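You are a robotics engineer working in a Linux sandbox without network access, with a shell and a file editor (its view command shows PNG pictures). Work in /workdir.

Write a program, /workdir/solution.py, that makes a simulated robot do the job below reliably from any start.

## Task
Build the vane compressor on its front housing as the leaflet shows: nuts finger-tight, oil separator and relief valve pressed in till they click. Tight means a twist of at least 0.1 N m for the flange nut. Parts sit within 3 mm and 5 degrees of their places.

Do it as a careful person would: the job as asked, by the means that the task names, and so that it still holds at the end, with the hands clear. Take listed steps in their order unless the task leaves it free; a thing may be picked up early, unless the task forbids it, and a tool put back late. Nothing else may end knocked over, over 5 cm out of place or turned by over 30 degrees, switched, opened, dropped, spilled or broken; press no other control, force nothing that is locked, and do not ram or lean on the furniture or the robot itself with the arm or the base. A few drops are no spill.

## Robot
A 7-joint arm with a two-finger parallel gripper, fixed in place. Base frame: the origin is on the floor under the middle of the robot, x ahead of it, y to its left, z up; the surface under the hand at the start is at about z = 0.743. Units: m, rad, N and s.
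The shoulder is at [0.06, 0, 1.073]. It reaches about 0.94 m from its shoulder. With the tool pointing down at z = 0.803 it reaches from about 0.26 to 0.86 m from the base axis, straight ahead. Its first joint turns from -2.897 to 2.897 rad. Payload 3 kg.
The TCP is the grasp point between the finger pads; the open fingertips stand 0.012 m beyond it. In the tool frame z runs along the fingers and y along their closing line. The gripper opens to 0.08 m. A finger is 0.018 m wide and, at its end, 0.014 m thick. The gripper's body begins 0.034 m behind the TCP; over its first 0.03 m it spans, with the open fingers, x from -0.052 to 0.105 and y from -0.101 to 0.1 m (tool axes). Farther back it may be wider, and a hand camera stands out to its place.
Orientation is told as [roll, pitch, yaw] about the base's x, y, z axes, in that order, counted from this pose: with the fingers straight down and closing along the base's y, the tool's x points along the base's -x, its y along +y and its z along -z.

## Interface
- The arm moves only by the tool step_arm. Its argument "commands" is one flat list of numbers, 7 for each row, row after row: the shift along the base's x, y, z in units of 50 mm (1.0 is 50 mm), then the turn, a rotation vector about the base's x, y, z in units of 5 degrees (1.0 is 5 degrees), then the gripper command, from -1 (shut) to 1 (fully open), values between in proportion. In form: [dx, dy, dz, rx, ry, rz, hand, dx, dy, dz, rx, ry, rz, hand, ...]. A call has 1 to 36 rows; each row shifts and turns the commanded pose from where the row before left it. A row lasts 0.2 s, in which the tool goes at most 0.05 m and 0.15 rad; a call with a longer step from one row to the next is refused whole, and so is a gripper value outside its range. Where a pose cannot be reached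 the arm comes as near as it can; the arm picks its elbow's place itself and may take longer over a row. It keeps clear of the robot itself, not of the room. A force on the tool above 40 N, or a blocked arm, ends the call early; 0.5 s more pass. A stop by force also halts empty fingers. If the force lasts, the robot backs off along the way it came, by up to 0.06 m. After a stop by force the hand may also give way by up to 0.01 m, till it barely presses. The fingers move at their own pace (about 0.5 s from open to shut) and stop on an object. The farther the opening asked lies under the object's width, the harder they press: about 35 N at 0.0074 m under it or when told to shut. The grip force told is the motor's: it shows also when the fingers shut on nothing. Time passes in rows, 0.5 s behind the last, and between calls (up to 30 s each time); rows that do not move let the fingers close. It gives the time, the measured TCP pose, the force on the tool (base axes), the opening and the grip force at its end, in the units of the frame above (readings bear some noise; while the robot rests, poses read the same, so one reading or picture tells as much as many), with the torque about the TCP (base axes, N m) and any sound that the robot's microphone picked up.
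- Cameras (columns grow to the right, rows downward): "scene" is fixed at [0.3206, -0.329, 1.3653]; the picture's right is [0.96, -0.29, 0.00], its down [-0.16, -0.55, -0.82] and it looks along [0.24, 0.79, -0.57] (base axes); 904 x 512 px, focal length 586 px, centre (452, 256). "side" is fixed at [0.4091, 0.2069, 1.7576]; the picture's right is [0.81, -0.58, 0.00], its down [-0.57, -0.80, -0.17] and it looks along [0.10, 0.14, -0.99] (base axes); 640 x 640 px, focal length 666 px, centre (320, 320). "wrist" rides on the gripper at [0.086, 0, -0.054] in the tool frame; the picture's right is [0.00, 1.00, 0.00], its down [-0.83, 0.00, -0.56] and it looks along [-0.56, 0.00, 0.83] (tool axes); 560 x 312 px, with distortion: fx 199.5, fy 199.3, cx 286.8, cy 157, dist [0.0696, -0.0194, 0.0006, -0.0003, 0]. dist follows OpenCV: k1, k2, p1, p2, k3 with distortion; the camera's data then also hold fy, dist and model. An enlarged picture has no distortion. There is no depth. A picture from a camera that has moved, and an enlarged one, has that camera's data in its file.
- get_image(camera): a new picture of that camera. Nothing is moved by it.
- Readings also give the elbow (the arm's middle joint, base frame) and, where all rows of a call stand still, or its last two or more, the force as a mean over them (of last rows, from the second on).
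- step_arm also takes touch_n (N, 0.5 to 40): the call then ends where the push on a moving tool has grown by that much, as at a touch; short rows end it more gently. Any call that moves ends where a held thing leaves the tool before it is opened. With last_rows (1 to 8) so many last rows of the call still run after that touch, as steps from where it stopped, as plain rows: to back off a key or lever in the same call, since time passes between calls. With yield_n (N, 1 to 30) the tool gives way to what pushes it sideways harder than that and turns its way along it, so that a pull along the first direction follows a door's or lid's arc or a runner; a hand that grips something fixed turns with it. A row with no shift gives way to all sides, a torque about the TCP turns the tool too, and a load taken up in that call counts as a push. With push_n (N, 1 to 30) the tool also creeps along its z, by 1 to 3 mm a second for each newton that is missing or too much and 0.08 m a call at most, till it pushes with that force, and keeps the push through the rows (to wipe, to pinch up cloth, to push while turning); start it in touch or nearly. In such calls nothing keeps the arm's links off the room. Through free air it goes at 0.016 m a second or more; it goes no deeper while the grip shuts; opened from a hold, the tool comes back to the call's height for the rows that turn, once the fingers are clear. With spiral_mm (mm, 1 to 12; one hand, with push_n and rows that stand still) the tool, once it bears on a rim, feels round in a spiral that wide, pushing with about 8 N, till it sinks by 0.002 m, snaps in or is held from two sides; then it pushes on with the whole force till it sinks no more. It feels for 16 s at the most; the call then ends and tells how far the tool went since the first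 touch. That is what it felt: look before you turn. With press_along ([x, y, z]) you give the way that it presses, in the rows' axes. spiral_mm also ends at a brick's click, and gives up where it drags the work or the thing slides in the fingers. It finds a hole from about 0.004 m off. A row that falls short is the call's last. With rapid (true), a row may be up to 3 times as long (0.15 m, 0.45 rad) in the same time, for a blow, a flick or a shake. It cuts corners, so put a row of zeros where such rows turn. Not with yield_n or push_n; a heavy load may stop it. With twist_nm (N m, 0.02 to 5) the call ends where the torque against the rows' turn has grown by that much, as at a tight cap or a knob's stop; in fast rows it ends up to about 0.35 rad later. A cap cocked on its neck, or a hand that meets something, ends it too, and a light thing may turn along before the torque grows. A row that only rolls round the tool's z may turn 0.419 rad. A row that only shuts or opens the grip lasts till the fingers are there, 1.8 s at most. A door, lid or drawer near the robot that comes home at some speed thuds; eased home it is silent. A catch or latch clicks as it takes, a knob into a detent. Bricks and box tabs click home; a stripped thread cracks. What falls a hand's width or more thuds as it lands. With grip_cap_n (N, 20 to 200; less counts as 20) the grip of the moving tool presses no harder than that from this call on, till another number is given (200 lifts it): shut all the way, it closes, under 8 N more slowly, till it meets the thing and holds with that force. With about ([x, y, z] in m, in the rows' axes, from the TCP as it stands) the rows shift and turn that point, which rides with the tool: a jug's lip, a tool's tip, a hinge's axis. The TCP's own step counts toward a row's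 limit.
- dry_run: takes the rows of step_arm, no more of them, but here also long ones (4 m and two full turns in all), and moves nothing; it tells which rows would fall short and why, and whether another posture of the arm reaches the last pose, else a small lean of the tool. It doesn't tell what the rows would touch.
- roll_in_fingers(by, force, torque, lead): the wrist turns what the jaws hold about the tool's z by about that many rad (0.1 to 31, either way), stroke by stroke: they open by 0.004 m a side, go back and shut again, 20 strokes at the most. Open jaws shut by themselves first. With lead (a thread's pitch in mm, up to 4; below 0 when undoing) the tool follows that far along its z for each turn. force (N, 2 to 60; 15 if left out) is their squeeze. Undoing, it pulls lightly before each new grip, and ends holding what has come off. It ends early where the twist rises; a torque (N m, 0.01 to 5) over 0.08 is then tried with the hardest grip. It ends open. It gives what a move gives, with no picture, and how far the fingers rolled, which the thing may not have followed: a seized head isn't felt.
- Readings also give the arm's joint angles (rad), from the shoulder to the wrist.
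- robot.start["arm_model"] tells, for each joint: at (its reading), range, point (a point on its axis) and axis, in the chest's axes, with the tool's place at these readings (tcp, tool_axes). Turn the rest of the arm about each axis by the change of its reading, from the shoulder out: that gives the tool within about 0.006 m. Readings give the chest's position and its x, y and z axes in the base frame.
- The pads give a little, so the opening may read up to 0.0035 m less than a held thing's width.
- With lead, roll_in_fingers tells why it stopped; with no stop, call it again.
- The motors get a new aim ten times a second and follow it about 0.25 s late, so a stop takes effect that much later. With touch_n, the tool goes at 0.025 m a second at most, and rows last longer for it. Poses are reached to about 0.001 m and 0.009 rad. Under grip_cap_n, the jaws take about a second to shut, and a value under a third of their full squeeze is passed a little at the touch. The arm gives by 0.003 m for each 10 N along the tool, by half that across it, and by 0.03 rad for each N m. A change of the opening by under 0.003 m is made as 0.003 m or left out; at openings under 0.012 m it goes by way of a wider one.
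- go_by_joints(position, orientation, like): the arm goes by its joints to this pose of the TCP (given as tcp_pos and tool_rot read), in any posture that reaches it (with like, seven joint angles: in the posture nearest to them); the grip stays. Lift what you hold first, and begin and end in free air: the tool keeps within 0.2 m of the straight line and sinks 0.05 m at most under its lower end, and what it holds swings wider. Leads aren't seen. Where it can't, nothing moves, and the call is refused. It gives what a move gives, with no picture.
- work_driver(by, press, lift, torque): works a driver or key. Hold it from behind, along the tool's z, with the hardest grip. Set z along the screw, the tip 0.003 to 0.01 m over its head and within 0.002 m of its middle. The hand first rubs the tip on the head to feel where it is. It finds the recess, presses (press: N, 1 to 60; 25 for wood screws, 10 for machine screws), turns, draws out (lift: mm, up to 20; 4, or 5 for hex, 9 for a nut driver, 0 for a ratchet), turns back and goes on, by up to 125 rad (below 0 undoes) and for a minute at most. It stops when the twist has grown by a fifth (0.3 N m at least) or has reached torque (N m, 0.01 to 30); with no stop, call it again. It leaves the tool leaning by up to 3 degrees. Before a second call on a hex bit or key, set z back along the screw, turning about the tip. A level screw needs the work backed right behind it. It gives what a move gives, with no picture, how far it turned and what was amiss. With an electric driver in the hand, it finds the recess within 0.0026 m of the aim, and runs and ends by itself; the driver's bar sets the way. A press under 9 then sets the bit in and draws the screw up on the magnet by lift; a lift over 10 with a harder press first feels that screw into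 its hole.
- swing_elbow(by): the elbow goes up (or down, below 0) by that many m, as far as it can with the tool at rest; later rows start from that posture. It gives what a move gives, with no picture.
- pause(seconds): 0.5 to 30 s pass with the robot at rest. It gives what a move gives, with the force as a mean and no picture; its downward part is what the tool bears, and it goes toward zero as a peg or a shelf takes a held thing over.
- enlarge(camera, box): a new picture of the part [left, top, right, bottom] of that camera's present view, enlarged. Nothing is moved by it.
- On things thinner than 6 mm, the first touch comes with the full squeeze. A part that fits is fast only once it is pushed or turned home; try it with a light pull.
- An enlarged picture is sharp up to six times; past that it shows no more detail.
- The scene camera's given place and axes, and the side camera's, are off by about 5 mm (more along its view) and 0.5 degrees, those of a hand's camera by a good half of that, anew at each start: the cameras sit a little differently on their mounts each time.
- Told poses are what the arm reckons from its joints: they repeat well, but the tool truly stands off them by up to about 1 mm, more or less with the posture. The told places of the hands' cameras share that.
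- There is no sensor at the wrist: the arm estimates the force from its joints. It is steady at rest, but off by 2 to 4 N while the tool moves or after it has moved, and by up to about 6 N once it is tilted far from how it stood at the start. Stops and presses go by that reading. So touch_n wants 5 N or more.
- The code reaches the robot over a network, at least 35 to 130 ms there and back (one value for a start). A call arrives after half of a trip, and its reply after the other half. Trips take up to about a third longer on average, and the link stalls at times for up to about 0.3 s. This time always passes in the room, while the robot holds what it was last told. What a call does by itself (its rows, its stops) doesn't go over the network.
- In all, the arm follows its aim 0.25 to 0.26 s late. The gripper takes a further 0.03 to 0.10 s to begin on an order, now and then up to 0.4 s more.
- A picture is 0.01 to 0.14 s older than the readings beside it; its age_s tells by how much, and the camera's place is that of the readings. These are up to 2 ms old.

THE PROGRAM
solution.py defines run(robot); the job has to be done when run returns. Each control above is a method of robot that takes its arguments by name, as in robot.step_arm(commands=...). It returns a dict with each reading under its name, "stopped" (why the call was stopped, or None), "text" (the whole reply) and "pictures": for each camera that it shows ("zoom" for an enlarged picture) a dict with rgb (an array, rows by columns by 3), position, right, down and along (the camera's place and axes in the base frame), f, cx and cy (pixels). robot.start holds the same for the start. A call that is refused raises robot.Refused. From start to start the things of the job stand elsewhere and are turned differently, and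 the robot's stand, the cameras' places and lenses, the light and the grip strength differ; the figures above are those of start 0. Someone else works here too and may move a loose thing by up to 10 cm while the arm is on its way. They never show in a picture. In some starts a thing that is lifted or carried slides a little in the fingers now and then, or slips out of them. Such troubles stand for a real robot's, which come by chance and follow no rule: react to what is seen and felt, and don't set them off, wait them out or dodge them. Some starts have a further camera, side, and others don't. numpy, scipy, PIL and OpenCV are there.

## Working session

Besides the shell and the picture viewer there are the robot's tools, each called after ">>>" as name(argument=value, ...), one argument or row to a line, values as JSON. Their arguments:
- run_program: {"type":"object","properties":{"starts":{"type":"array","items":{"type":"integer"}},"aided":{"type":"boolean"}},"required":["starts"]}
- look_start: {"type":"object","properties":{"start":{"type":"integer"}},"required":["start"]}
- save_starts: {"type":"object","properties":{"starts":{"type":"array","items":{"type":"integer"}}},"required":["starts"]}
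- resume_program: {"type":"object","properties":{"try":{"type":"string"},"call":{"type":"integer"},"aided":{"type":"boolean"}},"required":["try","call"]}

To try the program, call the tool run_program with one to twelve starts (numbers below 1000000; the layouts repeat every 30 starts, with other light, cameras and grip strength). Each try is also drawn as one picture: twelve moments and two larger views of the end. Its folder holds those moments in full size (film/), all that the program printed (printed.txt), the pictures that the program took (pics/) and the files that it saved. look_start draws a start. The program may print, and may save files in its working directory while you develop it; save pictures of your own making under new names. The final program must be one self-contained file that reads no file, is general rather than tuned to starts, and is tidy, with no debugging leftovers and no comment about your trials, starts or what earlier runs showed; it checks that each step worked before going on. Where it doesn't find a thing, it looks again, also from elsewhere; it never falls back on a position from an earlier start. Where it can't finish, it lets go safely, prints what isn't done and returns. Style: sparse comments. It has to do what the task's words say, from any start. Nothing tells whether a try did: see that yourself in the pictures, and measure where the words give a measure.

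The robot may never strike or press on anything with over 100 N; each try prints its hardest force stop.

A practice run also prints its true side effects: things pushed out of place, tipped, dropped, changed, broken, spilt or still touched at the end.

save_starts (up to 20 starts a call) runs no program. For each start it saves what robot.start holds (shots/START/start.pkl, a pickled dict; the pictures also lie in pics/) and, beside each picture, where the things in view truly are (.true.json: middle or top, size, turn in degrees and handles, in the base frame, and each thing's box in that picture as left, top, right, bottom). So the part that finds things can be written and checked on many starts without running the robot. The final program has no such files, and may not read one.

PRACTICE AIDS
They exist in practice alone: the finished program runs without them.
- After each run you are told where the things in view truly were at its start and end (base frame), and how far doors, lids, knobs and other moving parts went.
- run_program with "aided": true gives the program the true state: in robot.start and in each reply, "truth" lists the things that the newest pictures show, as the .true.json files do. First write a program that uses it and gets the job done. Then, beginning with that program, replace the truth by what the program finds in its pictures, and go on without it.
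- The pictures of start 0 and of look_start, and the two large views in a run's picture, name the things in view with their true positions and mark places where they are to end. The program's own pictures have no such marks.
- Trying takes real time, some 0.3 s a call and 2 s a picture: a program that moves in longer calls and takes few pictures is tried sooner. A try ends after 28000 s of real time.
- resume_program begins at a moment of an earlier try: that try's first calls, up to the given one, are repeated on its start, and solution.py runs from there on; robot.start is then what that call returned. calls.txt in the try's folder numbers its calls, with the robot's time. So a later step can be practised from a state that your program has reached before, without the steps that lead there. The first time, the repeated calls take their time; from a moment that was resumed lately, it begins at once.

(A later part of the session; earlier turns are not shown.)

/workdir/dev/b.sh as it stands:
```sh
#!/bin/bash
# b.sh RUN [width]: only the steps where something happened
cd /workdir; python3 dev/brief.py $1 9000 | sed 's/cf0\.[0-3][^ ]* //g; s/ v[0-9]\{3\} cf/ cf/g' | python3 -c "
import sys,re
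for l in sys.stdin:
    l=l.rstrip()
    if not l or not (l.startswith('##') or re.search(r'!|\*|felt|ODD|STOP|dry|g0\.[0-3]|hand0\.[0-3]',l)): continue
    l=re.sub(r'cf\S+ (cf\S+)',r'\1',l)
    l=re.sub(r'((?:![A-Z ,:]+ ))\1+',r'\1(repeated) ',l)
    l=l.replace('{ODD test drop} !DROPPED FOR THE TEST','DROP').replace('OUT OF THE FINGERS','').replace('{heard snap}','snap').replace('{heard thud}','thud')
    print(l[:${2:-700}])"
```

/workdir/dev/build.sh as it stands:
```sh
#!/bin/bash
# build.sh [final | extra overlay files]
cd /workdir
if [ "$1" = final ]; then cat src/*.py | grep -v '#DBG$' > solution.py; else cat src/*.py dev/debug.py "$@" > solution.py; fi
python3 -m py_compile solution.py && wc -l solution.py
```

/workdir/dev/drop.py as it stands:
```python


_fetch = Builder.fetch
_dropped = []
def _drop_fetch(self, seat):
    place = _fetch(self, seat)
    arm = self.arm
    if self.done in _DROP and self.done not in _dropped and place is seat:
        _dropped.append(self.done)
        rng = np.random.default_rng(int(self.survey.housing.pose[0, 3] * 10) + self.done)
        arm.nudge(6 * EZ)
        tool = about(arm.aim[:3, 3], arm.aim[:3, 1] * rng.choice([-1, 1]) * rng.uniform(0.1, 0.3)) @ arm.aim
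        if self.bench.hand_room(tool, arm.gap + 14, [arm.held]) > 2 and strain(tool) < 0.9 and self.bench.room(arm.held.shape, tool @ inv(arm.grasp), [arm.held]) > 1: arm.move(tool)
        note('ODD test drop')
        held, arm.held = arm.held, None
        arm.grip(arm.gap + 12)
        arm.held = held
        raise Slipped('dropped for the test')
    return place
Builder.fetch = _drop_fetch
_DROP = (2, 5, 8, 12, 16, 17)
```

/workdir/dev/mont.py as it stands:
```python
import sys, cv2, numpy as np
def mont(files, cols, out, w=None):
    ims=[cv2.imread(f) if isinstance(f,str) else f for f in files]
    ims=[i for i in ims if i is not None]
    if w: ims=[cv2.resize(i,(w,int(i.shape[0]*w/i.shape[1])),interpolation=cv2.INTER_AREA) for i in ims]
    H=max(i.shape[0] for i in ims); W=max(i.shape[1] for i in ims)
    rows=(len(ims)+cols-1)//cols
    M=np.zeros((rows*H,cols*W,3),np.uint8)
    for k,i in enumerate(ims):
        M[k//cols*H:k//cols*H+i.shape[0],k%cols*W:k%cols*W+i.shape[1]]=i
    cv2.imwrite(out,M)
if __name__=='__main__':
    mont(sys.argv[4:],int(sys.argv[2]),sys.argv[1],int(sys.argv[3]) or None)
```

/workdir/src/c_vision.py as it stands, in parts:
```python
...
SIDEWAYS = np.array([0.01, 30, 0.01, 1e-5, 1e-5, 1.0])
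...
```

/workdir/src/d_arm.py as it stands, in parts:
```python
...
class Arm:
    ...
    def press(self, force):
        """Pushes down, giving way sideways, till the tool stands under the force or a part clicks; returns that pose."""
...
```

```bash
cd /workdir && grep -v '^$' runs/028_start0/printed.txt | cut -c1-250
```

```text
[1s #3] ODD [0.49, -0.586, -0.044, 2.576, -0.026, 1.155, 0.082]
[4s #4] ODD [-2.283, 0.63, 2.775, 2.571, -0.232, 1.182, 0.264] None 8.4 (389.7,156.9,1093.7) yaw -157.9 tilt 179.7
[5s #6] ODD unwinding [-2.257, 0.639, 2.751, 2.576, -0.246, 1.176, 0.284]
[10s #8] ODD [0.417, -0.195, -0.192, 2.484, -0.052, 0.852, -0.735] None 19.0 (499.6,99.9,999.8) yaw -122.8 tilt 179.8
[10s #8] END
[10s #8] ODD peak MB 102 cpu 0
```

```bash
cd /workdir && sed -i 's/^_DROP = .*/_DROP = (0, 4, 6, 9, 11, 14, 16, 17)/' dev/drop.py && dev/build.sh dev/drop.py
```

```text
2157 solution.py
```

>>> run_program(
  starts=[7,9,10,14],
  aided=true,
)

```text
start 7: the program ran to its end; ended at 1860 s after 1079 calls; force stops 1, the hardest at 40 N; side effects: none; picture: runs/029_start7/film.png
truly, at the start (base frame, m): needle bearing middle [0.252, 0.787, 0.754], turned -58.0 degrees; needle bearing middle [0.392, 0.745, 0.754], turned 137.0 degrees; oval cylinder middle [0.361, 0.313, 0.766], turned 2.0 degrees; slotted rotor middle [0.729, 0.441, 0.798], turned -98.0 degrees; vane middle [0.563, 0.342, 0.77], turned 40.0 degrees; vane middle [0.579, 0.322, 0.77], turned 40.0 degrees; vane middle [0.596, 0.302, 0.77], turned 40.0 degrees; vane middle [0.613, 0.282, 0.77], turned 40.0 degrees; vane middle [0.63, 0.262, 0.77], turned 40.0 degrees; valve sleeve middle [0.436, 0.241, 0.765], turned -110.0 degrees; valve sleeve middle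 [0.526, 0.641, 0.765], turned 2.0 degrees; end plate middle [0.332, 0.554, 0.759], turned -127.0 degrees; flange nut middle [0.39, 0.487, 0.755], turned -73.0 degrees; flange nut middle [0.451, 0.361, 0.755], turned 143.0 degrees; flange nut middle [0.464, 0.418, 0.755], turned -57.0 degrees; flange nut middle [0.478, 0.332, 0.755], turned -50.0 degrees
truly, at the end (base frame, m): needle bearing middle [0.533, 0.504, 0.866], turned -60.0 degrees; needle bearing middle [0.533, 0.504, 0.8], turned -67.0 degrees; oval cylinder middle [0.532, 0.504, 0.828], turned -50.0 degrees; slotted rotor middle [0.533, 0.504, 0.822], turned -120.0 degrees; vane middle [0.532, 0.486, 0.827], turned -120.0 degrees; vane middle [0.515, 0.499, 0.827], turned 168.0 degrees; vane middle [0.55, 0.497, 0.827], turned 133.0 degrees; vane middle [0.523, 0.519, 0.827], turned 96.0 degrees; vane middle [0.544, 0.518, 0.827], turned -155.0 degrees; valve sleeve middle [0.563, 0.53, 0.827], turned 40.0 degrees; valve sleeve middle [0.502, 0.478, 0.827], turned 75.0 degrees; end plate middle [0.533, 0.504, 0.861], turned -50.0 degrees; flange nut middle [0.492, 0.511, 0.871], turned -62.0 degrees; flange nut middle [0.533, 0.463, 0.871], turned 51.0 degrees; flange nut middle [0.543, 0.544, 0.871], turned -62.0 degrees; flange nut middle [0.574, 0.508, 0.871], turned -63.0 degrees

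start 9: the program ran to its end; ended at 2123 s after 1254 calls; force stops 0; side effects: none; picture: runs/029_start9/film.png
truly, at the start (base frame, m): needle bearing middle [0.419, 0.677, 0.744], turned 134.0 degrees; needle bearing middle [0.558, 0.678, 0.744], turned 43.0 degrees; oval cylinder middle [0.407, 0.385, 0.756], turned 64.0 degrees; slotted rotor middle [0.597, 0.517, 0.788], turned 70.0 degrees; vane middle [0.561, 0.404, 0.761], turned 44.0 degrees; vane middle [0.579, 0.386, 0.761], turned 44.0 degrees; vane middle [0.597, 0.367, 0.761], turned 44.0 degrees; vane middle [0.615, 0.348, 0.761], turned 44.0 degrees; vane middle [0.633, 0.329, 0.761], turned 44.0 degrees; valve sleeve middle [0.612, 0.22, 0.756], turned 145.0 degrees; valve sleeve middle [0.684, 0.565, 0.756], turned 6.0 degrees; end plate middle [0.413, 0.803, 0.749], turned 158.0 degrees; flange nut middle [0.403, 0.578, 0.745], turned -61.0 degrees; flange nut middle [0.411, 0.511, 0.745], turned -61.0 degrees; flange nut middle [0.469, 0.486, 0.745], turned -38.0 degrees; flange nut middle [0.506, 0.455, 0.745], turned 13.0 degrees
truly, at the end (base frame, m): needle bearing middle [0.525, 0.575, 0.856], turned 75.0 degrees; needle bearing middle [0.525, 0.574, 0.79], turned 77.0 degrees; oval cylinder middle [0.524, 0.574, 0.818], turned -44.0 degrees; slotted rotor middle [0.525, 0.574, 0.812], turned 100.0 degrees; vane middle [0.535, 0.589, 0.818], turned -151.0 degrees; vane middle [0.525, 0.556, 0.818], turned -116.0 degrees; vane middle [0.507, 0.568, 0.818], turned 172.0 degrees; vane middle [0.542, 0.569, 0.818], turned -44.0 degrees; vane middle [0.514, 0.589, 0.818], turned 101.0 degrees; valve sleeve middle [0.552, 0.603, 0.818], turned 112.0 degrees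; valve sleeve middle [0.496, 0.546, 0.818], turned 111.0 degrees; end plate middle [0.525, 0.574, 0.851], turned -45.0 degrees; flange nut middle [0.565, 0.582, 0.861], turned 2.0 degrees; flange nut middle [0.484, 0.577, 0.861], turned -57.0 degrees; flange nut middle [0.528, 0.533, 0.861], turned -57.0 degrees; flange nut middle [0.531, 0.614, 0.861], turned 2.0 degrees

start 10: the program ran to its end; ended at 1949 s after 1156 calls; force stops 1, the hardest at 51 N; side effects: none; picture: runs/029_start10/film.png
truly, at the start (base frame, m): needle bearing middle [0.628, 0.024, 0.744], turned -87.0 degrees; needle bearing middle [0.808, 0.131, 0.744], turned -136.0 degrees; oval cylinder middle [0.66, 0.165, 0.756], turned 59.0 degrees; slotted rotor middle [0.344, -0.315, 0.788], turned 93.0 degrees; vane middle [0.555, -0.251, 0.761], turned -9.0 degrees; vane middle [0.551, -0.276, 0.761], turned -9.0 degrees; vane middle [0.547, -0.302, 0.761], turned -9.0 degrees; vane middle [0.542, -0.328, 0.761], turned -9.0 degrees; vane middle [0.538, -0.353, 0.761], turned -9.0 degrees; valve sleeve middle [0.548, -0.449, 0.756], turned 43.0 degrees; valve sleeve middle [0.42, -0.322, 0.756], turned 42.0 degrees; end plate middle [0.724, 0.008, 0.749], turned -112.0 degrees; flange nut middle [0.64, 0.065, 0.745], turned 164.0 degrees; flange nut middle [0.513, -0.021, 0.745], turned -115.0 degrees; flange nut middle [0.56, -0.006, 0.745], turned -116.0 degrees; flange nut middle [0.469, -0.137, 0.745], turned -111.0 degrees
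truly, at the end (base frame, m): needle bearing middle [0.638, -0.121, 0.79], turned 16.0 degrees; needle bearing middle [0.638, -0.122, 0.856], turned -148.0 degrees; oval cylinder middle [0.638, -0.121, 0.818], turned -105.0 degrees; slotted rotor middle [0.638, -0.121, 0.812], turned 111.0 degrees; vane middle [0.624, -0.109, 0.818], turned 112.0 degrees; vane middle [0.622, -0.13, 0.818], turned -176.0 degrees; vane middle [0.641, -0.139, 0.818], turned -105.0 degrees; vane middle [0.657, -0.124, 0.818], turned 148.0 degrees; vane middle [0.645, -0.105, 0.818], turned 39.0 degrees; valve sleeve middle [0.6, -0.111, 0.818], turned 72.0 degrees; valve sleeve middle [0.676, -0.132, 0.818], turned 17.0 degrees; end plate middle [0.638, -0.121, 0.851], turned -105.0 degrees; flange nut middle [0.604, -0.145, 0.861], turned 122.0 degrees; flange nut middle [0.664, -0.152, 0.861], turned -119.0 degrees; flange nut middle [0.676, -0.107, 0.861], turned -59.0 degrees; flange nut middle [0.62, -0.084, 0.861], turned -118.0 degrees

start 14: the program ran to its end; ended at 1516 s after 873 calls; force stops 1, the hardest at 51 N; side effects: none; picture: runs/029_start14/film.png
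truly, at the start (base frame, m): needle bearing middle [0.7, 0.077, 0.753], turned 42.0 degrees; needle bearing middle [0.508, 0.065, 0.753], turned -70.0 degrees; oval cylinder middle [0.416, -0.13, 0.765], turned -116.0 degrees; slotted rotor middle [0.54, -0.355, 0.797], turned 134.0 degrees; vane middle [0.634, -0.225, 0.77], turned 1.0 degrees; vane middle [0.635, -0.25, 0.77], turned 1.0 degrees; vane middle [0.636, -0.276, 0.77], turned 1.0 degrees; vane middle [0.636, -0.302, 0.77], turned 1.0 degrees; vane middle [0.637, -0.328, 0.77], turned 1.0 degrees; valve sleeve middle [0.73, -0.379, 0.765], turned -97.0 degrees; valve sleeve middle [0.6, 0.019, 0.765], turned -136.0 degrees; end plate middle [0.696, 0.19, 0.758], turned -62.0 degrees; flange nut middle [0.673, 0.028, 0.754], turned -107.0 degrees; flange nut middle [0.552, -0.059, 0.754], turned 178.0 degrees; flange nut middle [0.518, -0.035, 0.754], turned -81.0 degrees; flange nut middle [0.515, -0.178, 0.754], turned -75.0 degrees
truly, at the end (base frame, m): needle bearing middle [0.664, -0.085, 0.799], turned 65.0 degrees; needle bearing middle [0.664, -0.085, 0.865], turned -73.0 degrees; oval cylinder middle [0.664, -0.085, 0.827], turned -91.0 degrees; slotted rotor middle [0.664, -0.085, 0.821], turned 124.0 degrees; vane middle [0.682, -0.083, 0.827], turned -20.0 degrees; vane middle [0.651, -0.097, 0.827], turned -163.0 degrees; vane middle [0.648, -0.076, 0.827], turned 126.0 degrees; vane middle [0.672, -0.101, 0.827], turned -92.0 degrees; vane middle [0.667, -0.067, 0.827], turned 53.0 degrees; valve sleeve middle [0.624, -0.084, 0.827], turned -90.0 degrees; valve sleeve middle [0.703, -0.085, 0.827], turned -157.0 degrees; end plate middle [0.664, -0.085, 0.86], turned -91.0 degrees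; flange nut middle [0.698, -0.062, 0.87], turned -100.0 degrees; flange nut middle [0.495, -0.156, 0.753], turned -6.0 degrees; flange nut middle [0.696, -0.109, 0.87], turned -40.0 degrees; flange nut middle [0.638, -0.053, 0.87], turned -40.0 degrees
```

```bash
cd /workdir && dev/b.sh 029 800
```

```text
## 029_start10
{ODD unwinding [-1.991, 0.939, 2.306, 2.562, -0.658, 1.367, 0.606]}
0 bearing @140s#76: plan1.29 chk0.77 v001 DROP cf0.76(-128.5,-54.3,-62.0)t0.0 plan1.33 chk0.77 v005 in2.0/2.5 g0.6/11.7 pr0.0 g0.6/0.0
4 vane @331s#190: plan1.26 chk0.67 v018 DROP cf0.75(212.4,-113.9,-60.0)t90.0 plan1.22 chk0.67 v022 !THE VANE SLIPPED  cf0.74(198.5,-36.0,-36.0)t90.0 plan1.5 chk0.66 v026 in24.6/24.0 pr0.6 g0.61/0.0 idx72
6 vane @491s#272: plan5.48*Spot chk0.73 v032 in0.2/0.0 cf0.58(-182.7,-179.9,-54.0)t90.0 plan2.59*Seat/lean45 chk0.8 v037 in11.8/11.0 plan0.66 chk0.73 v039 DROP cf0.76(213.8,-33.2,-42.0)t90.0 plan5.96*Spot chk0.75 v043 in-3.9/-4.0 cf0.67(-217.8,-199.8,-60.0)t90.0 plan3.99*Seat/lean45 chk0.8 v048 in7.5/7.0 plan0.72 chk0.68 v050 in15.7/15.0 pr0.6 g0.54/0.0 idx73
7 vane @730s#419: plan6.17*Spot chk0.75 v053 in-3.5/-4.0 cf0.66(-216.9,-199.8,-60.0)t90.0 plan3.99*Seat/lean45 chk0.85 v058 in7.4/7.0 plan0.72 chk0.68 v060 in16.4/15.0 pr0.4 g0.55/0.0 idx72
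9 sleeve @888s#512: plan1.26/lean20 chk0.71 v066 DROP cf0.65(334.9,-2.3,-61.8)t0.0 plan1.11/lean10 chk0.77 v070 in15.9/15.0 g0.36/0.0
11 bearing @1013s#568: plan0.56 chk0.75 v076 DROP cf0.73(-294.7,94.3,-62.0)t0.0 plan0.46 chk0.76 v080 in0.7/2.5 g0.64/14.0 pr0.6 g0.66/0.0
14 nut @1348s#706: plan0.5 chk0.8 v090 DROP cf0.6(-178.4,-62.6,-53.4)t93.5 plan0.59 chk0.77 v094 in-0.9/1.5 turn-2.0/13.7 g0.55/0.0
15 nut @1504s#768: plan3.2*Spot/lean39 chk0.62 v097 in0.0/0.0 cf0.72(-200.0,-185.1,-62.0)t0.0 plan0.47 chk0.8 v102 in-0.5/1.5 turn-2.0/13.7 g0.52/0.0 g0.55/0.0 turn-5.4/13.7 g0.55/0.0 g0.53/0.0 turn-5.2/13.7 g0.53/0.0 g0.53/0.0 turn-5.2/13.3 g0.52/0.0 g0.55/0.0 turn-5.2/13.3 g0.51/0.0
16 valve @1747s#879: plan0.45 chk0.7 v113 DROP cf0.56(228.5,-0.1,-36.8)t90.0 plan5.58*Spot/lean7 chk0.69 v117 hand0.64(1.4,-0.2,-0.3)5.1deg in0.3/0.0 cf0.61(229.6,-170.1,-54.9)t90.0 plan3.33/lean45 chk0.59 v123 hand0.18(-0.0,-0.2,-2.2)0.0deg in-0.1/2.2 eased0.2 hand0.18(-0.0,-0.1,-1.7)0.0deg in-0.2/2.2 eased0.1 !STOPPED IN ROW 2: IT SANK AND BEARS AGAIN, OR IS HELD FROM TWO SIDES; THE COMMANDED POSE IS NOW THE MEASURED O felt-0.3 hand0.14(-0.0,0.5,-1.8)0.0deg in-1.7/2.2 eased-1.7 !STOPPED IN ROW 2: IT SANK AND BEARS AGAIN, OR IS HELD FROM TWO SIDES; THE COMMANDED POSE IS NOW THE MEASURED O felt-0.2 hand0.59(-1.0,-0.2,-0.4)2.5deg in-0.4/0.0 cf0.58(267.6,-177.6,-54.8)t90.0 plan3.06/lean45 chk0.69 v131 hand0.18(-0.0,0.2,-0.6)0.0deg in0.8/2.2 eased0.5 hand0.19(0.0,0.1,-0.8)0.0deg in0.6/2.2 eas
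17 separator @2414s#1049: plan0.21 chk0.77 v138 DROP v139 cf0.63(235.9,160.1,-51.0)t90.0 {drag [70. -0.12 0. ] 80 (171.5,136.9,-27.5) yaw 114.9 tilt 0.0 0} {on top [ 1.96 -0.83 -0.69] [-0.9 0.3 5.1]} {dragged [-15.94 -68.83 -0.79] [-1.9 2.7 6.5] None} !THE OIL SEPARATOR LAY WHERE THE FINGERS CANNOT TAKE IT cf0.6(306.8,157.8,-51.1)t89.5 plan6.27*Spot {off course [ 2.36 -2.31 -0.41] [ 0. -0. 0.]} chk0.62 v149 hand0.43(0.0,0.2,0.5)0.0deg in-0.7/0.0 cf0.61(271.4,-177.5,-51.0)t89.8 plan1.92/lean45 chk0.69 v154 in6.7/8.0 snap g0.7/0.0 pr-0.2 g0.72/0.0 !THE COMPRESSOR IS BUILT. {END 2603s} {ODD peak MB 648 cpu 237}
## 029_start14
0 bearing @143s#73: plan1.26 chk0.79 v001 DROP cf0.75(-156.6,-14.4,-62.0)t0.0 plan1.38 chk0.79 v005 in1.5/2.5 g0.61/14.0 pr0.1 g0.75/0.0
4 vane @323s#184: plan1.27 chk0.72 v018 DROP cf0.8(214.0,-20.0,-42.0)t90.0 plan1.22 chk0.78 v022 in16.1/15.0 pr0.9 g0.69/0.0 idx71
6 vane @463s#258: plan2.64/lean30 chk0.79 v028 DROP cf0.77(140.0,-31.7,-36.0)t90.0 plan6.15*Spot chk0.78 v032 in-3.1/-4.0 cf0.7(241.7,-241.2,-60.0)t90.0 plan4.0*Seat/lean45 chk0.93 v037 in8.0/7.0 plan0.72 chk0.76 v039 in16.1/15.0 pr0.9 g0.58/0.0 idx72
7 vane @626s#363: plan6.85*Spot/lean25 chk0.77 v042 in-1.1/0.0 v044 v046 cf0.75(183.4,-200.1,-53.7)t90.6 plan2.15*Seat/lean44 chk0.85 v052 in12.1/11.0 plan0.66 chk0.8 v054 in15.9/15.0 pr0.6 g0.7/0.0 idx73
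8 sleeve @794s#462: plan0.4 chk0.77 v057 in16.0/15.0 g0.33/0.0
9 sleeve @823s#479: plan0.52 chk0.79 v060 DROP cf0.7(293.2,72.6,-61.8)t0.0 plan0.58 chk0.72 v064 in0.6/15.0 eased15.8 g0.41/0.0
11 bearing @937s#549: plan0.54 chk0.77 v070 DROP cf0.61(-165.9,-169.3,-50.0)t89.8 plan2.33/lean45 chk0.58 v074 in0.6/2.5 eased1.0 g0.68/15.4 pr0.4 g0.66/0.0
14 nut @1354s#701: plan0.6 chk0.83 v084 DROP cf0.68(-26.9,-95.0,-53.4)t93.6 plan0.65*Spot/lean10 chk0.8 v088 hand0.69(0.8,0.0,-8.8)4.7deg in0.5/0.0 cf0.74(-149.9,-149.1,-62.0)t0.0 plan0.48 chk0.78 v094 in-0.2/1.5 turn-2.0/13.6 g0.61/0.0
15 nut @1565s#793: {drag [ 0.55 -24.99 -0. ] 80 (-73.6,-85.8,-32.1) yaw 91.3 tilt 5.7 0} {on top [-0.19 0.43 -3.31] [0.9 0. 4.9]} {dragged [-23.79 0.63 -3.01] [ 5.1 -0.4 4.8] None} !THE FLANGE NUT LAY WHERE THE FINGERS CANNOT TAKE IT cf0.63(-24.8,-120.1,-53.4)t93.5 {drag [ 0.55 -24.99 -0. ] 80 (5.8,-146.5,-32.5) yaw -138.7 tilt 0.0 0} {on top [-1.25 0.29 -1.52] [-1.4 -1.8 7.1]} {dragged [-24.65 0.49 -1.82] [ 3.8 -0.9 4.1] None} !THE FLANGE NUT LAY WHERE THE FINGERS CANNOT TAKE IT cf0.63(-24.7,-137.9,-53.4)t93.5 plan5.83*Spot/lean3 chk0.67 v103 thud !THE FLANGE NUT SLIPPED  cf0.61(60.5,-109.5,-53.4)t93.6 plan6.5*Spot/lean4 chk0.71 v107 hand0.49(-0.0,0.3,-0.7)0.0deg in0.5/0.0 cf0.59(83.7,-172.1,-53.4)t93.5 plan5.67*Spot/lean11 chk0.66 v112 hand0.56(0.9,0.3,-0.0)18.3deg !THE FLANGE NUT CANNOT
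## 029_start7
0 bearing @133s#78: plan2.64/lean10 chk0.71 v001 DROP cf0.8(-275.1,47.5,-62.0)t0.0 plan2.6/lean10 chk0.82 v005 in1.0/1.7 g0.79/13.1 pr-0.1 g0.68/0.0
3 vane @291s#181: plan1.21 chk0.82 v015 !THE VANE SLIPPED  cf0.88(287.5,-80.2,-60.0)t90.0 plan1.22 chk0.81 v019 in15.6/15.0 pr0.8 g0.62/0.0 idx72
4 vane @370s#221: plan1.26 chk0.8 v022 DROP cf0.45(193.6,-122.3,-62.0)t0.0 plan1.22 chk0.79 v026 in15.2/15.0 pr1.6 g0.56/0.0 idx72
6 vane @507s#294: plan0.76 chk0.48 v033 DROP cf0.62(193.5,-156.5,-54.0)t90.0 plan3.63*Seat/lean45 chk0.9 v037 thud !THE VANE SLIPPED  v038 cf0.6(293.5,-72.2,-58.2)t3.4 plan0.87*Seat/lean3 chk0.02 v044 !THE VANE IS NO LONGER WHERE IT WAS cf0.47(288.0,-78.0,-61.3)t7.6 v049 cf0.74(247.1,-79.6,-47.4)t26.7 plan1.02/lean27 chk0.8 v058 in15.0/15.0 pr1.3 g0.48/0.0 idx75
7 vane @746s#411: plan5.96*Spot chk0.78 v061 in-3.5/-4.0 cf0.86(257.1,-260.9,-60.0)t90.0 plan3.99*Seat/lean45 chk0.94 v066 in8.2/7.0 plan0.72 chk0.76/1.2mm v068 in15.6/15.0 pr0.6 g0.59/0.0 idx73
9 sleeve @906s#502: plan0.72/lean10 chk0.77 v074 DROP cf0.76(-109.9,83.0,-61.8)t0.0 plan0.71/lean10 chk0.77 v078 in16.5/15.0 g0.38/0.0
11 bearing @993s#554: plan1.31/lean10 chk0.79 v084 DROP cf0.79(-414.5,-12.5,-62.0)t0.0 plan1.67/lean30 chk0.73 v088 in0.9/2.5 g0.73/13.4 pr0.3 g0.72/0.0
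14 nut @1333s#699: plan0.51 chk0.85 v098 DROP cf0.55(58.1,-135.4,-53.4)t93.2 plan0.86 chk0.83 v102 in-0.2/1.5 turn-2.0/13.8 g0.69/0.0
15 nut @1492s#760: plan5.47*Spot/lean10 chk0.59 v105 hand0.60(0.8,0.3,-0.5)21.3deg in-0.3/0.0 cf0.7(41.3,-208.7,-53.4)t93.5 plan3.02*Spot/lean38 chk0.68 v111 !THE FLANGE NUT SLIPPED  cf0.67(69.3,-201.9,-53.4)t93.5 plan2.94*Spot/lean38 chk0.61 v115 in-0.0/0.0 cf0.79(52.4,-212.9,-62.0)t0.0 plan0.47 chk0.84 v120 hand0.70(0.0,0.1,-2.1)0.0deg in-2.0/1.5 turn-5.2/13.8 g0.71/0.0 g0.72/0.0 turn-5.2/13.5 g0.65/0.0 g0.65/0.0 turn-5.2/13.2 g0.69/0.0 g0.63/0.0 turn-5.2/13.2 g0.69/0.0 g0.59/0.0 turn-5.2/13.2 g0.65/0.0
16 valve @1858s#930: plan0.46 chk0.76 v131 DROP cf0.59(229.8,-14.6,-36.8)t90.0 plan5.9*Spot/lean1 chk0.63 v135 in-0.6/0.0 cf0.69(193.9,-234.2,-54.8)t90.0 {ODD unwinding [-1.812, 0.773, 2.457, 2.548, -0.483, 1.274, 0.496]} cf0.66(194.0,-234.5,-54.9)t90.0 plan2.79/lean45 chk0.71 v140 in0.9/8.0 eased0.9 in1.2/8.0 eased1.5 g0.62/0.0 snap pr0.4 g0.75/0.0
17 separator @2104s#1023: plan0.24 chk0.78 v145 DROP cf0.72(244.5,41.6,-33.0)t89.7 plan2.0/lean45 chk0.74 v149 in6.4/8.0 snap g0.75/0.0 pr0.1 g0.78/0.0 !THE COMPRESSOR IS BUILT. {END 2231s} {ODD peak MB 645 cpu 222}
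## 029_start9
0 bearing @148s#78: {drag [-43.59 -11.17 -0. ] 80 (-94.0,87.4,-25.8) yaw -76.7 tilt 19.7 0.74} {on top [ 2.69 1.31 -2.84] [ 0.1 -0.7 4.1]} {dragged [-36.21 23.01 -3.74] [ 0.4 -0.4 4.7] None} !THE NEEDLE BEARING LAY WHERE THE FINGERS CANNOT TAKE IT cf0.72(-91.8,88.6,-62.0)t0.0 plan3.01*Spot/lean20 chk0.65 v004 hand0.56(0.0,0.2,1.3)0.0deg in-0.6/0.0 cf0.7(-100.9,-271.0,-62.0)t0.0 plan1.49 chk0.76 v009 DROP cf0.62(-143.2,7.1,-50.0)t90.1 plan2.13*Spot/lean45 chk0.6 v013 in-0.1/0.0 cf0.71(201.3,-268.6,-62.0)t0.0 plan1.32 chk0.77 v018 in1.3/1.7 g0.52/11.7 pr-0.1 g0.54/0.0
1 cylinder @363s#207: plan0.59 chk0.69 v022 thud !THE OVAL CYLINDER SLIPPED  cf0.78(23.4,-175.2,-61.8)t0.0 plan0.45 chk0.5 v026 hand0.74(1.1,0.7,-0.0)0.7deg in60.8/61.4 g0.68/0.0
4 vane @499s#280: plan1.26 chk0.69 v035 DROP cf0.71(217.7,-129.5,-42.0)t90.0 plan1.22 chk0.69 v039 in16.1/15.0 pr0.8 g0.69/0.0 idx72
6 vane @637s#357: plan0.76 chk0.7 v045 DROP cf0.68(152.9,-104.0,-42.0)t90.0 plan4.46*Seat/lean45 chk0.84 v049 in8.0/7.0 plan0.72 chk0.72 v051 thud !THE VANE SLIPPED  v052 cf0.71(120.0,0.5,-55.3)t90.8 plan5.97*Spot chk0.57 v058 in0.0/0.0 cf0.67(55.8,-248.0,-60.0)t90.0 plan3.97*Seat/lean45 chk0.87 v063 in8.2/7.0 plan0.72 chk0.69 v065 in15.9/15.0 pr0.7 g0.55/0.0 idx78
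7 vane @890s#506: !THE VANE LAY WHERE THE FINGERS CANNOT TAKE IT v069 cf0.77(119.8,0.7,-60.0)t90.0 {drag [-17.48 17.87 0. ] 0 (117.0,13.6,-44.3) yaw 174.4 tilt 8.6 0} {on top [ 0.6 1.12 -0.15] [-1.1 -0.3 5.8]} {dragged [ 1.3 25.42 -0.35] [ 0.7 -4.9 6. ] None} !THE VANE LAY WHERE THE FINGERS CANNOT TAKE IT cf0.68(102.1,19.2,-60.0)t90.0 plan7.01*Spot chk0.65 v076 in0.1/0.0 cf0.71(30.2,-249.6,-60.0)t90.0 plan3.97*Seat/lean45 chk0.85 v081 in7.8/7.0 plan0.72 chk0.75 v083 in16.0/15.0 pr0.7 g0.69/0.0 idx72
8 sleeve @1110s#610: plan0.62 chk0.73 v086 in15.7/15.0 g0.31/0.0
9 sleeve @1139s#629: plan1.8/lean20 chk0.72 v089 DROP cf0.63(120.9,104.9,-61.8)t0.0 plan1.67/lean30 chk0.7 v093 in22.3/22.0 g0.55/0.0
10 plate @1207s#679: plan2.73*Spot/lean45 chk0.8 v096 in0.8/0.0 cf0.78(-100.7,-269.9,-62.0)t0.0 plan0.52 chk0.69 v101 thud !THE END PLATE SLIPPED  cf0.76(-91.8,-275.6,-62.0)t0.0 plan0.52 chk0.7 v105 in26.3/26.0 g0.64/0.0
11 bearing @1303s#736: plan0.45 chk0.8 v108 DROP cf0.72(203.8,-248.2,-62.0)t0.0 plan0.45 chk0.77 v112 in0.9/2.5 g0.59/14.2 pr0.6 g0.72/0.0
14 nut @1713s#879: plan1.66 chk0.75 v122 DROP cf0.69(22.3,-101.6,-62.0)t0.0 plan0.69 chk0.79 v126 in-0.7/1.5 turn-2.0/13.6 g0.52/0.0
15 nut @1896s#946: plan1.51 chk0.75 v129 thud !THE FLANGE NUT SLIPPED  cf0.71(25.1,-86.9,-62.0)t0.0 plan1.37*Spot/lean20 chk0.8 v133 hand0.42(-2.7,0.6,1.5)9.6deg hand0.32(0.0,-0.2,0.4)0.0deg in-3.3/0.0 hand0.32(0.0,-0.1,-0.5)0.0deg in-2.6/0.0 cf0.69(26.3,-249.2,-62.0)t0.0 plan0.49 chk0.78 v140 hand0.62(0.0,0.2,-1.5)0.0deg in-0.4/1.5 turn-2.0/13.7 g0.52/0.0 g0.49/0.0 turn-5.2/13.2 g0.54/0.0 g0.5/0.0 turn-5.2/13.3 g0.53/0.0 g0.53/0.0 turn-5.2/13.2 g0.56/0.0 g0.5/0.0 turn-5.2/13.2 g0.47/0.0
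16 valve @2187s#1080: plan0.45 chk0.68 v151 DROP cf0.54(242.1,-47.2,-36.7)t90.0 plan6.26*Spot/lean3 chk0.5 v155 in0.4/0.0 cf0.59(168.2,-275.2,-54.8)t90.0 plan2.88/lean45 chk0.65 v160 in1.6/8.0 snap g0.63/0.0 pr-0.3 g0.6/0.0
17 separator @2384s#1165: plan0.5 chk0.74 v164 DROP cf0.62(256.1,-14.3,-33.0)t90.0 plan4.94*Spot chk0.57 v168 hand0.54(0.0,-0.2,-2.4)0.0deg in0.3/0.0 cf0.57(127.6,-267.0,-51.0)t90.0 plan2.16/lean45 chk0.61 v173 in4.1/4.0 snap g0.7/0.0 pr0.4 g0.73/0.0 !THE COMPRESSOR IS BUILT. {END 2562s} {ODD peak MB 878 cpu 311}
```

```bash
cd /workdir && sed -n '/v112_recheck/,$p' runs/029_start14/printed.txt | grep -v '^$\|  <' | uniq -c | cut -c1-200 | head -24; grep -B2 -A1 "v112_recheck" runs/029_start14/printed.txt | grep plan | cut -c1-220; python3 dev/brief.py 029_start10 3000 | grep '^16 ' | sed 's/STOPPED IN ROW 2[A-Z :,;]*/SPIRAL /g' | cut -c560-1400; grep -n "force" runs/029_start{10,14,7}/printed.txt | cut -c1-200 | head; python3 dev/mont.py /tmp/m.png 3 520 runs/029_start14/v{097,107,112,113}*.jpg runs/029_start10/v{124,132}*.jpg
```

```text
      1 [1722s #862]   settled 1 [-0.14 -0.32  0.48] [0.15 0.08 0.02]
      1 [1723s #863]   gripped 17.5 36.9 [ 0.  -1.7  0.2]
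      1 [1732s #867]   in hand 0.4 [-0.    0.28  1.22]
      1 [1732s #867]   grasp now 0.56(0.9,0.3,-0.0)18.3deg
     16 the flange nut cannot be set down
      1 Stopped: the flange nut could not be fitted
      1 [1757s #873] ODD unwinding [-2.484, 0.932, 2.32, 2.536, -0.641, 1.386, 0.525]
      1 Not fitted: flange nut, relief valve, oil separator
      1 [1761s #874] END
      1 [1761s #874] ODD peak MB 623 cpu 196
[1716s #856] plan 5.67 Spot False part (83.7,-172.1,-53.4) yaw -101.3 tilt 93.5 grasp (-1.3,8.4,9.0) yaw 20.0 tilt 90.0 32.0 lean 11 strain 0
6,-177.6,-54.8)t90.0 cf0.58(267.6,-177.6,-54.8)t90.0 plan3.06/lean45 chk0.69 v131 hand0.18(-0.0,0.2,-0.6)0.0deg in0.8/2.2 eased0.5 hand0.19(0.0,0.1,-0.8)0.0deg in0.6/2.2 eased0.4 !SPIRAL felt0.6 hand0.13(-0.0,-0.3,-0.9)0.0deg in-0.3/2.2 eased-0.3 !SPIRAL felt1.3 g0.62/6.5 {heard snap} pr1.1 g0.0/0.0 g0.36/0.0
```

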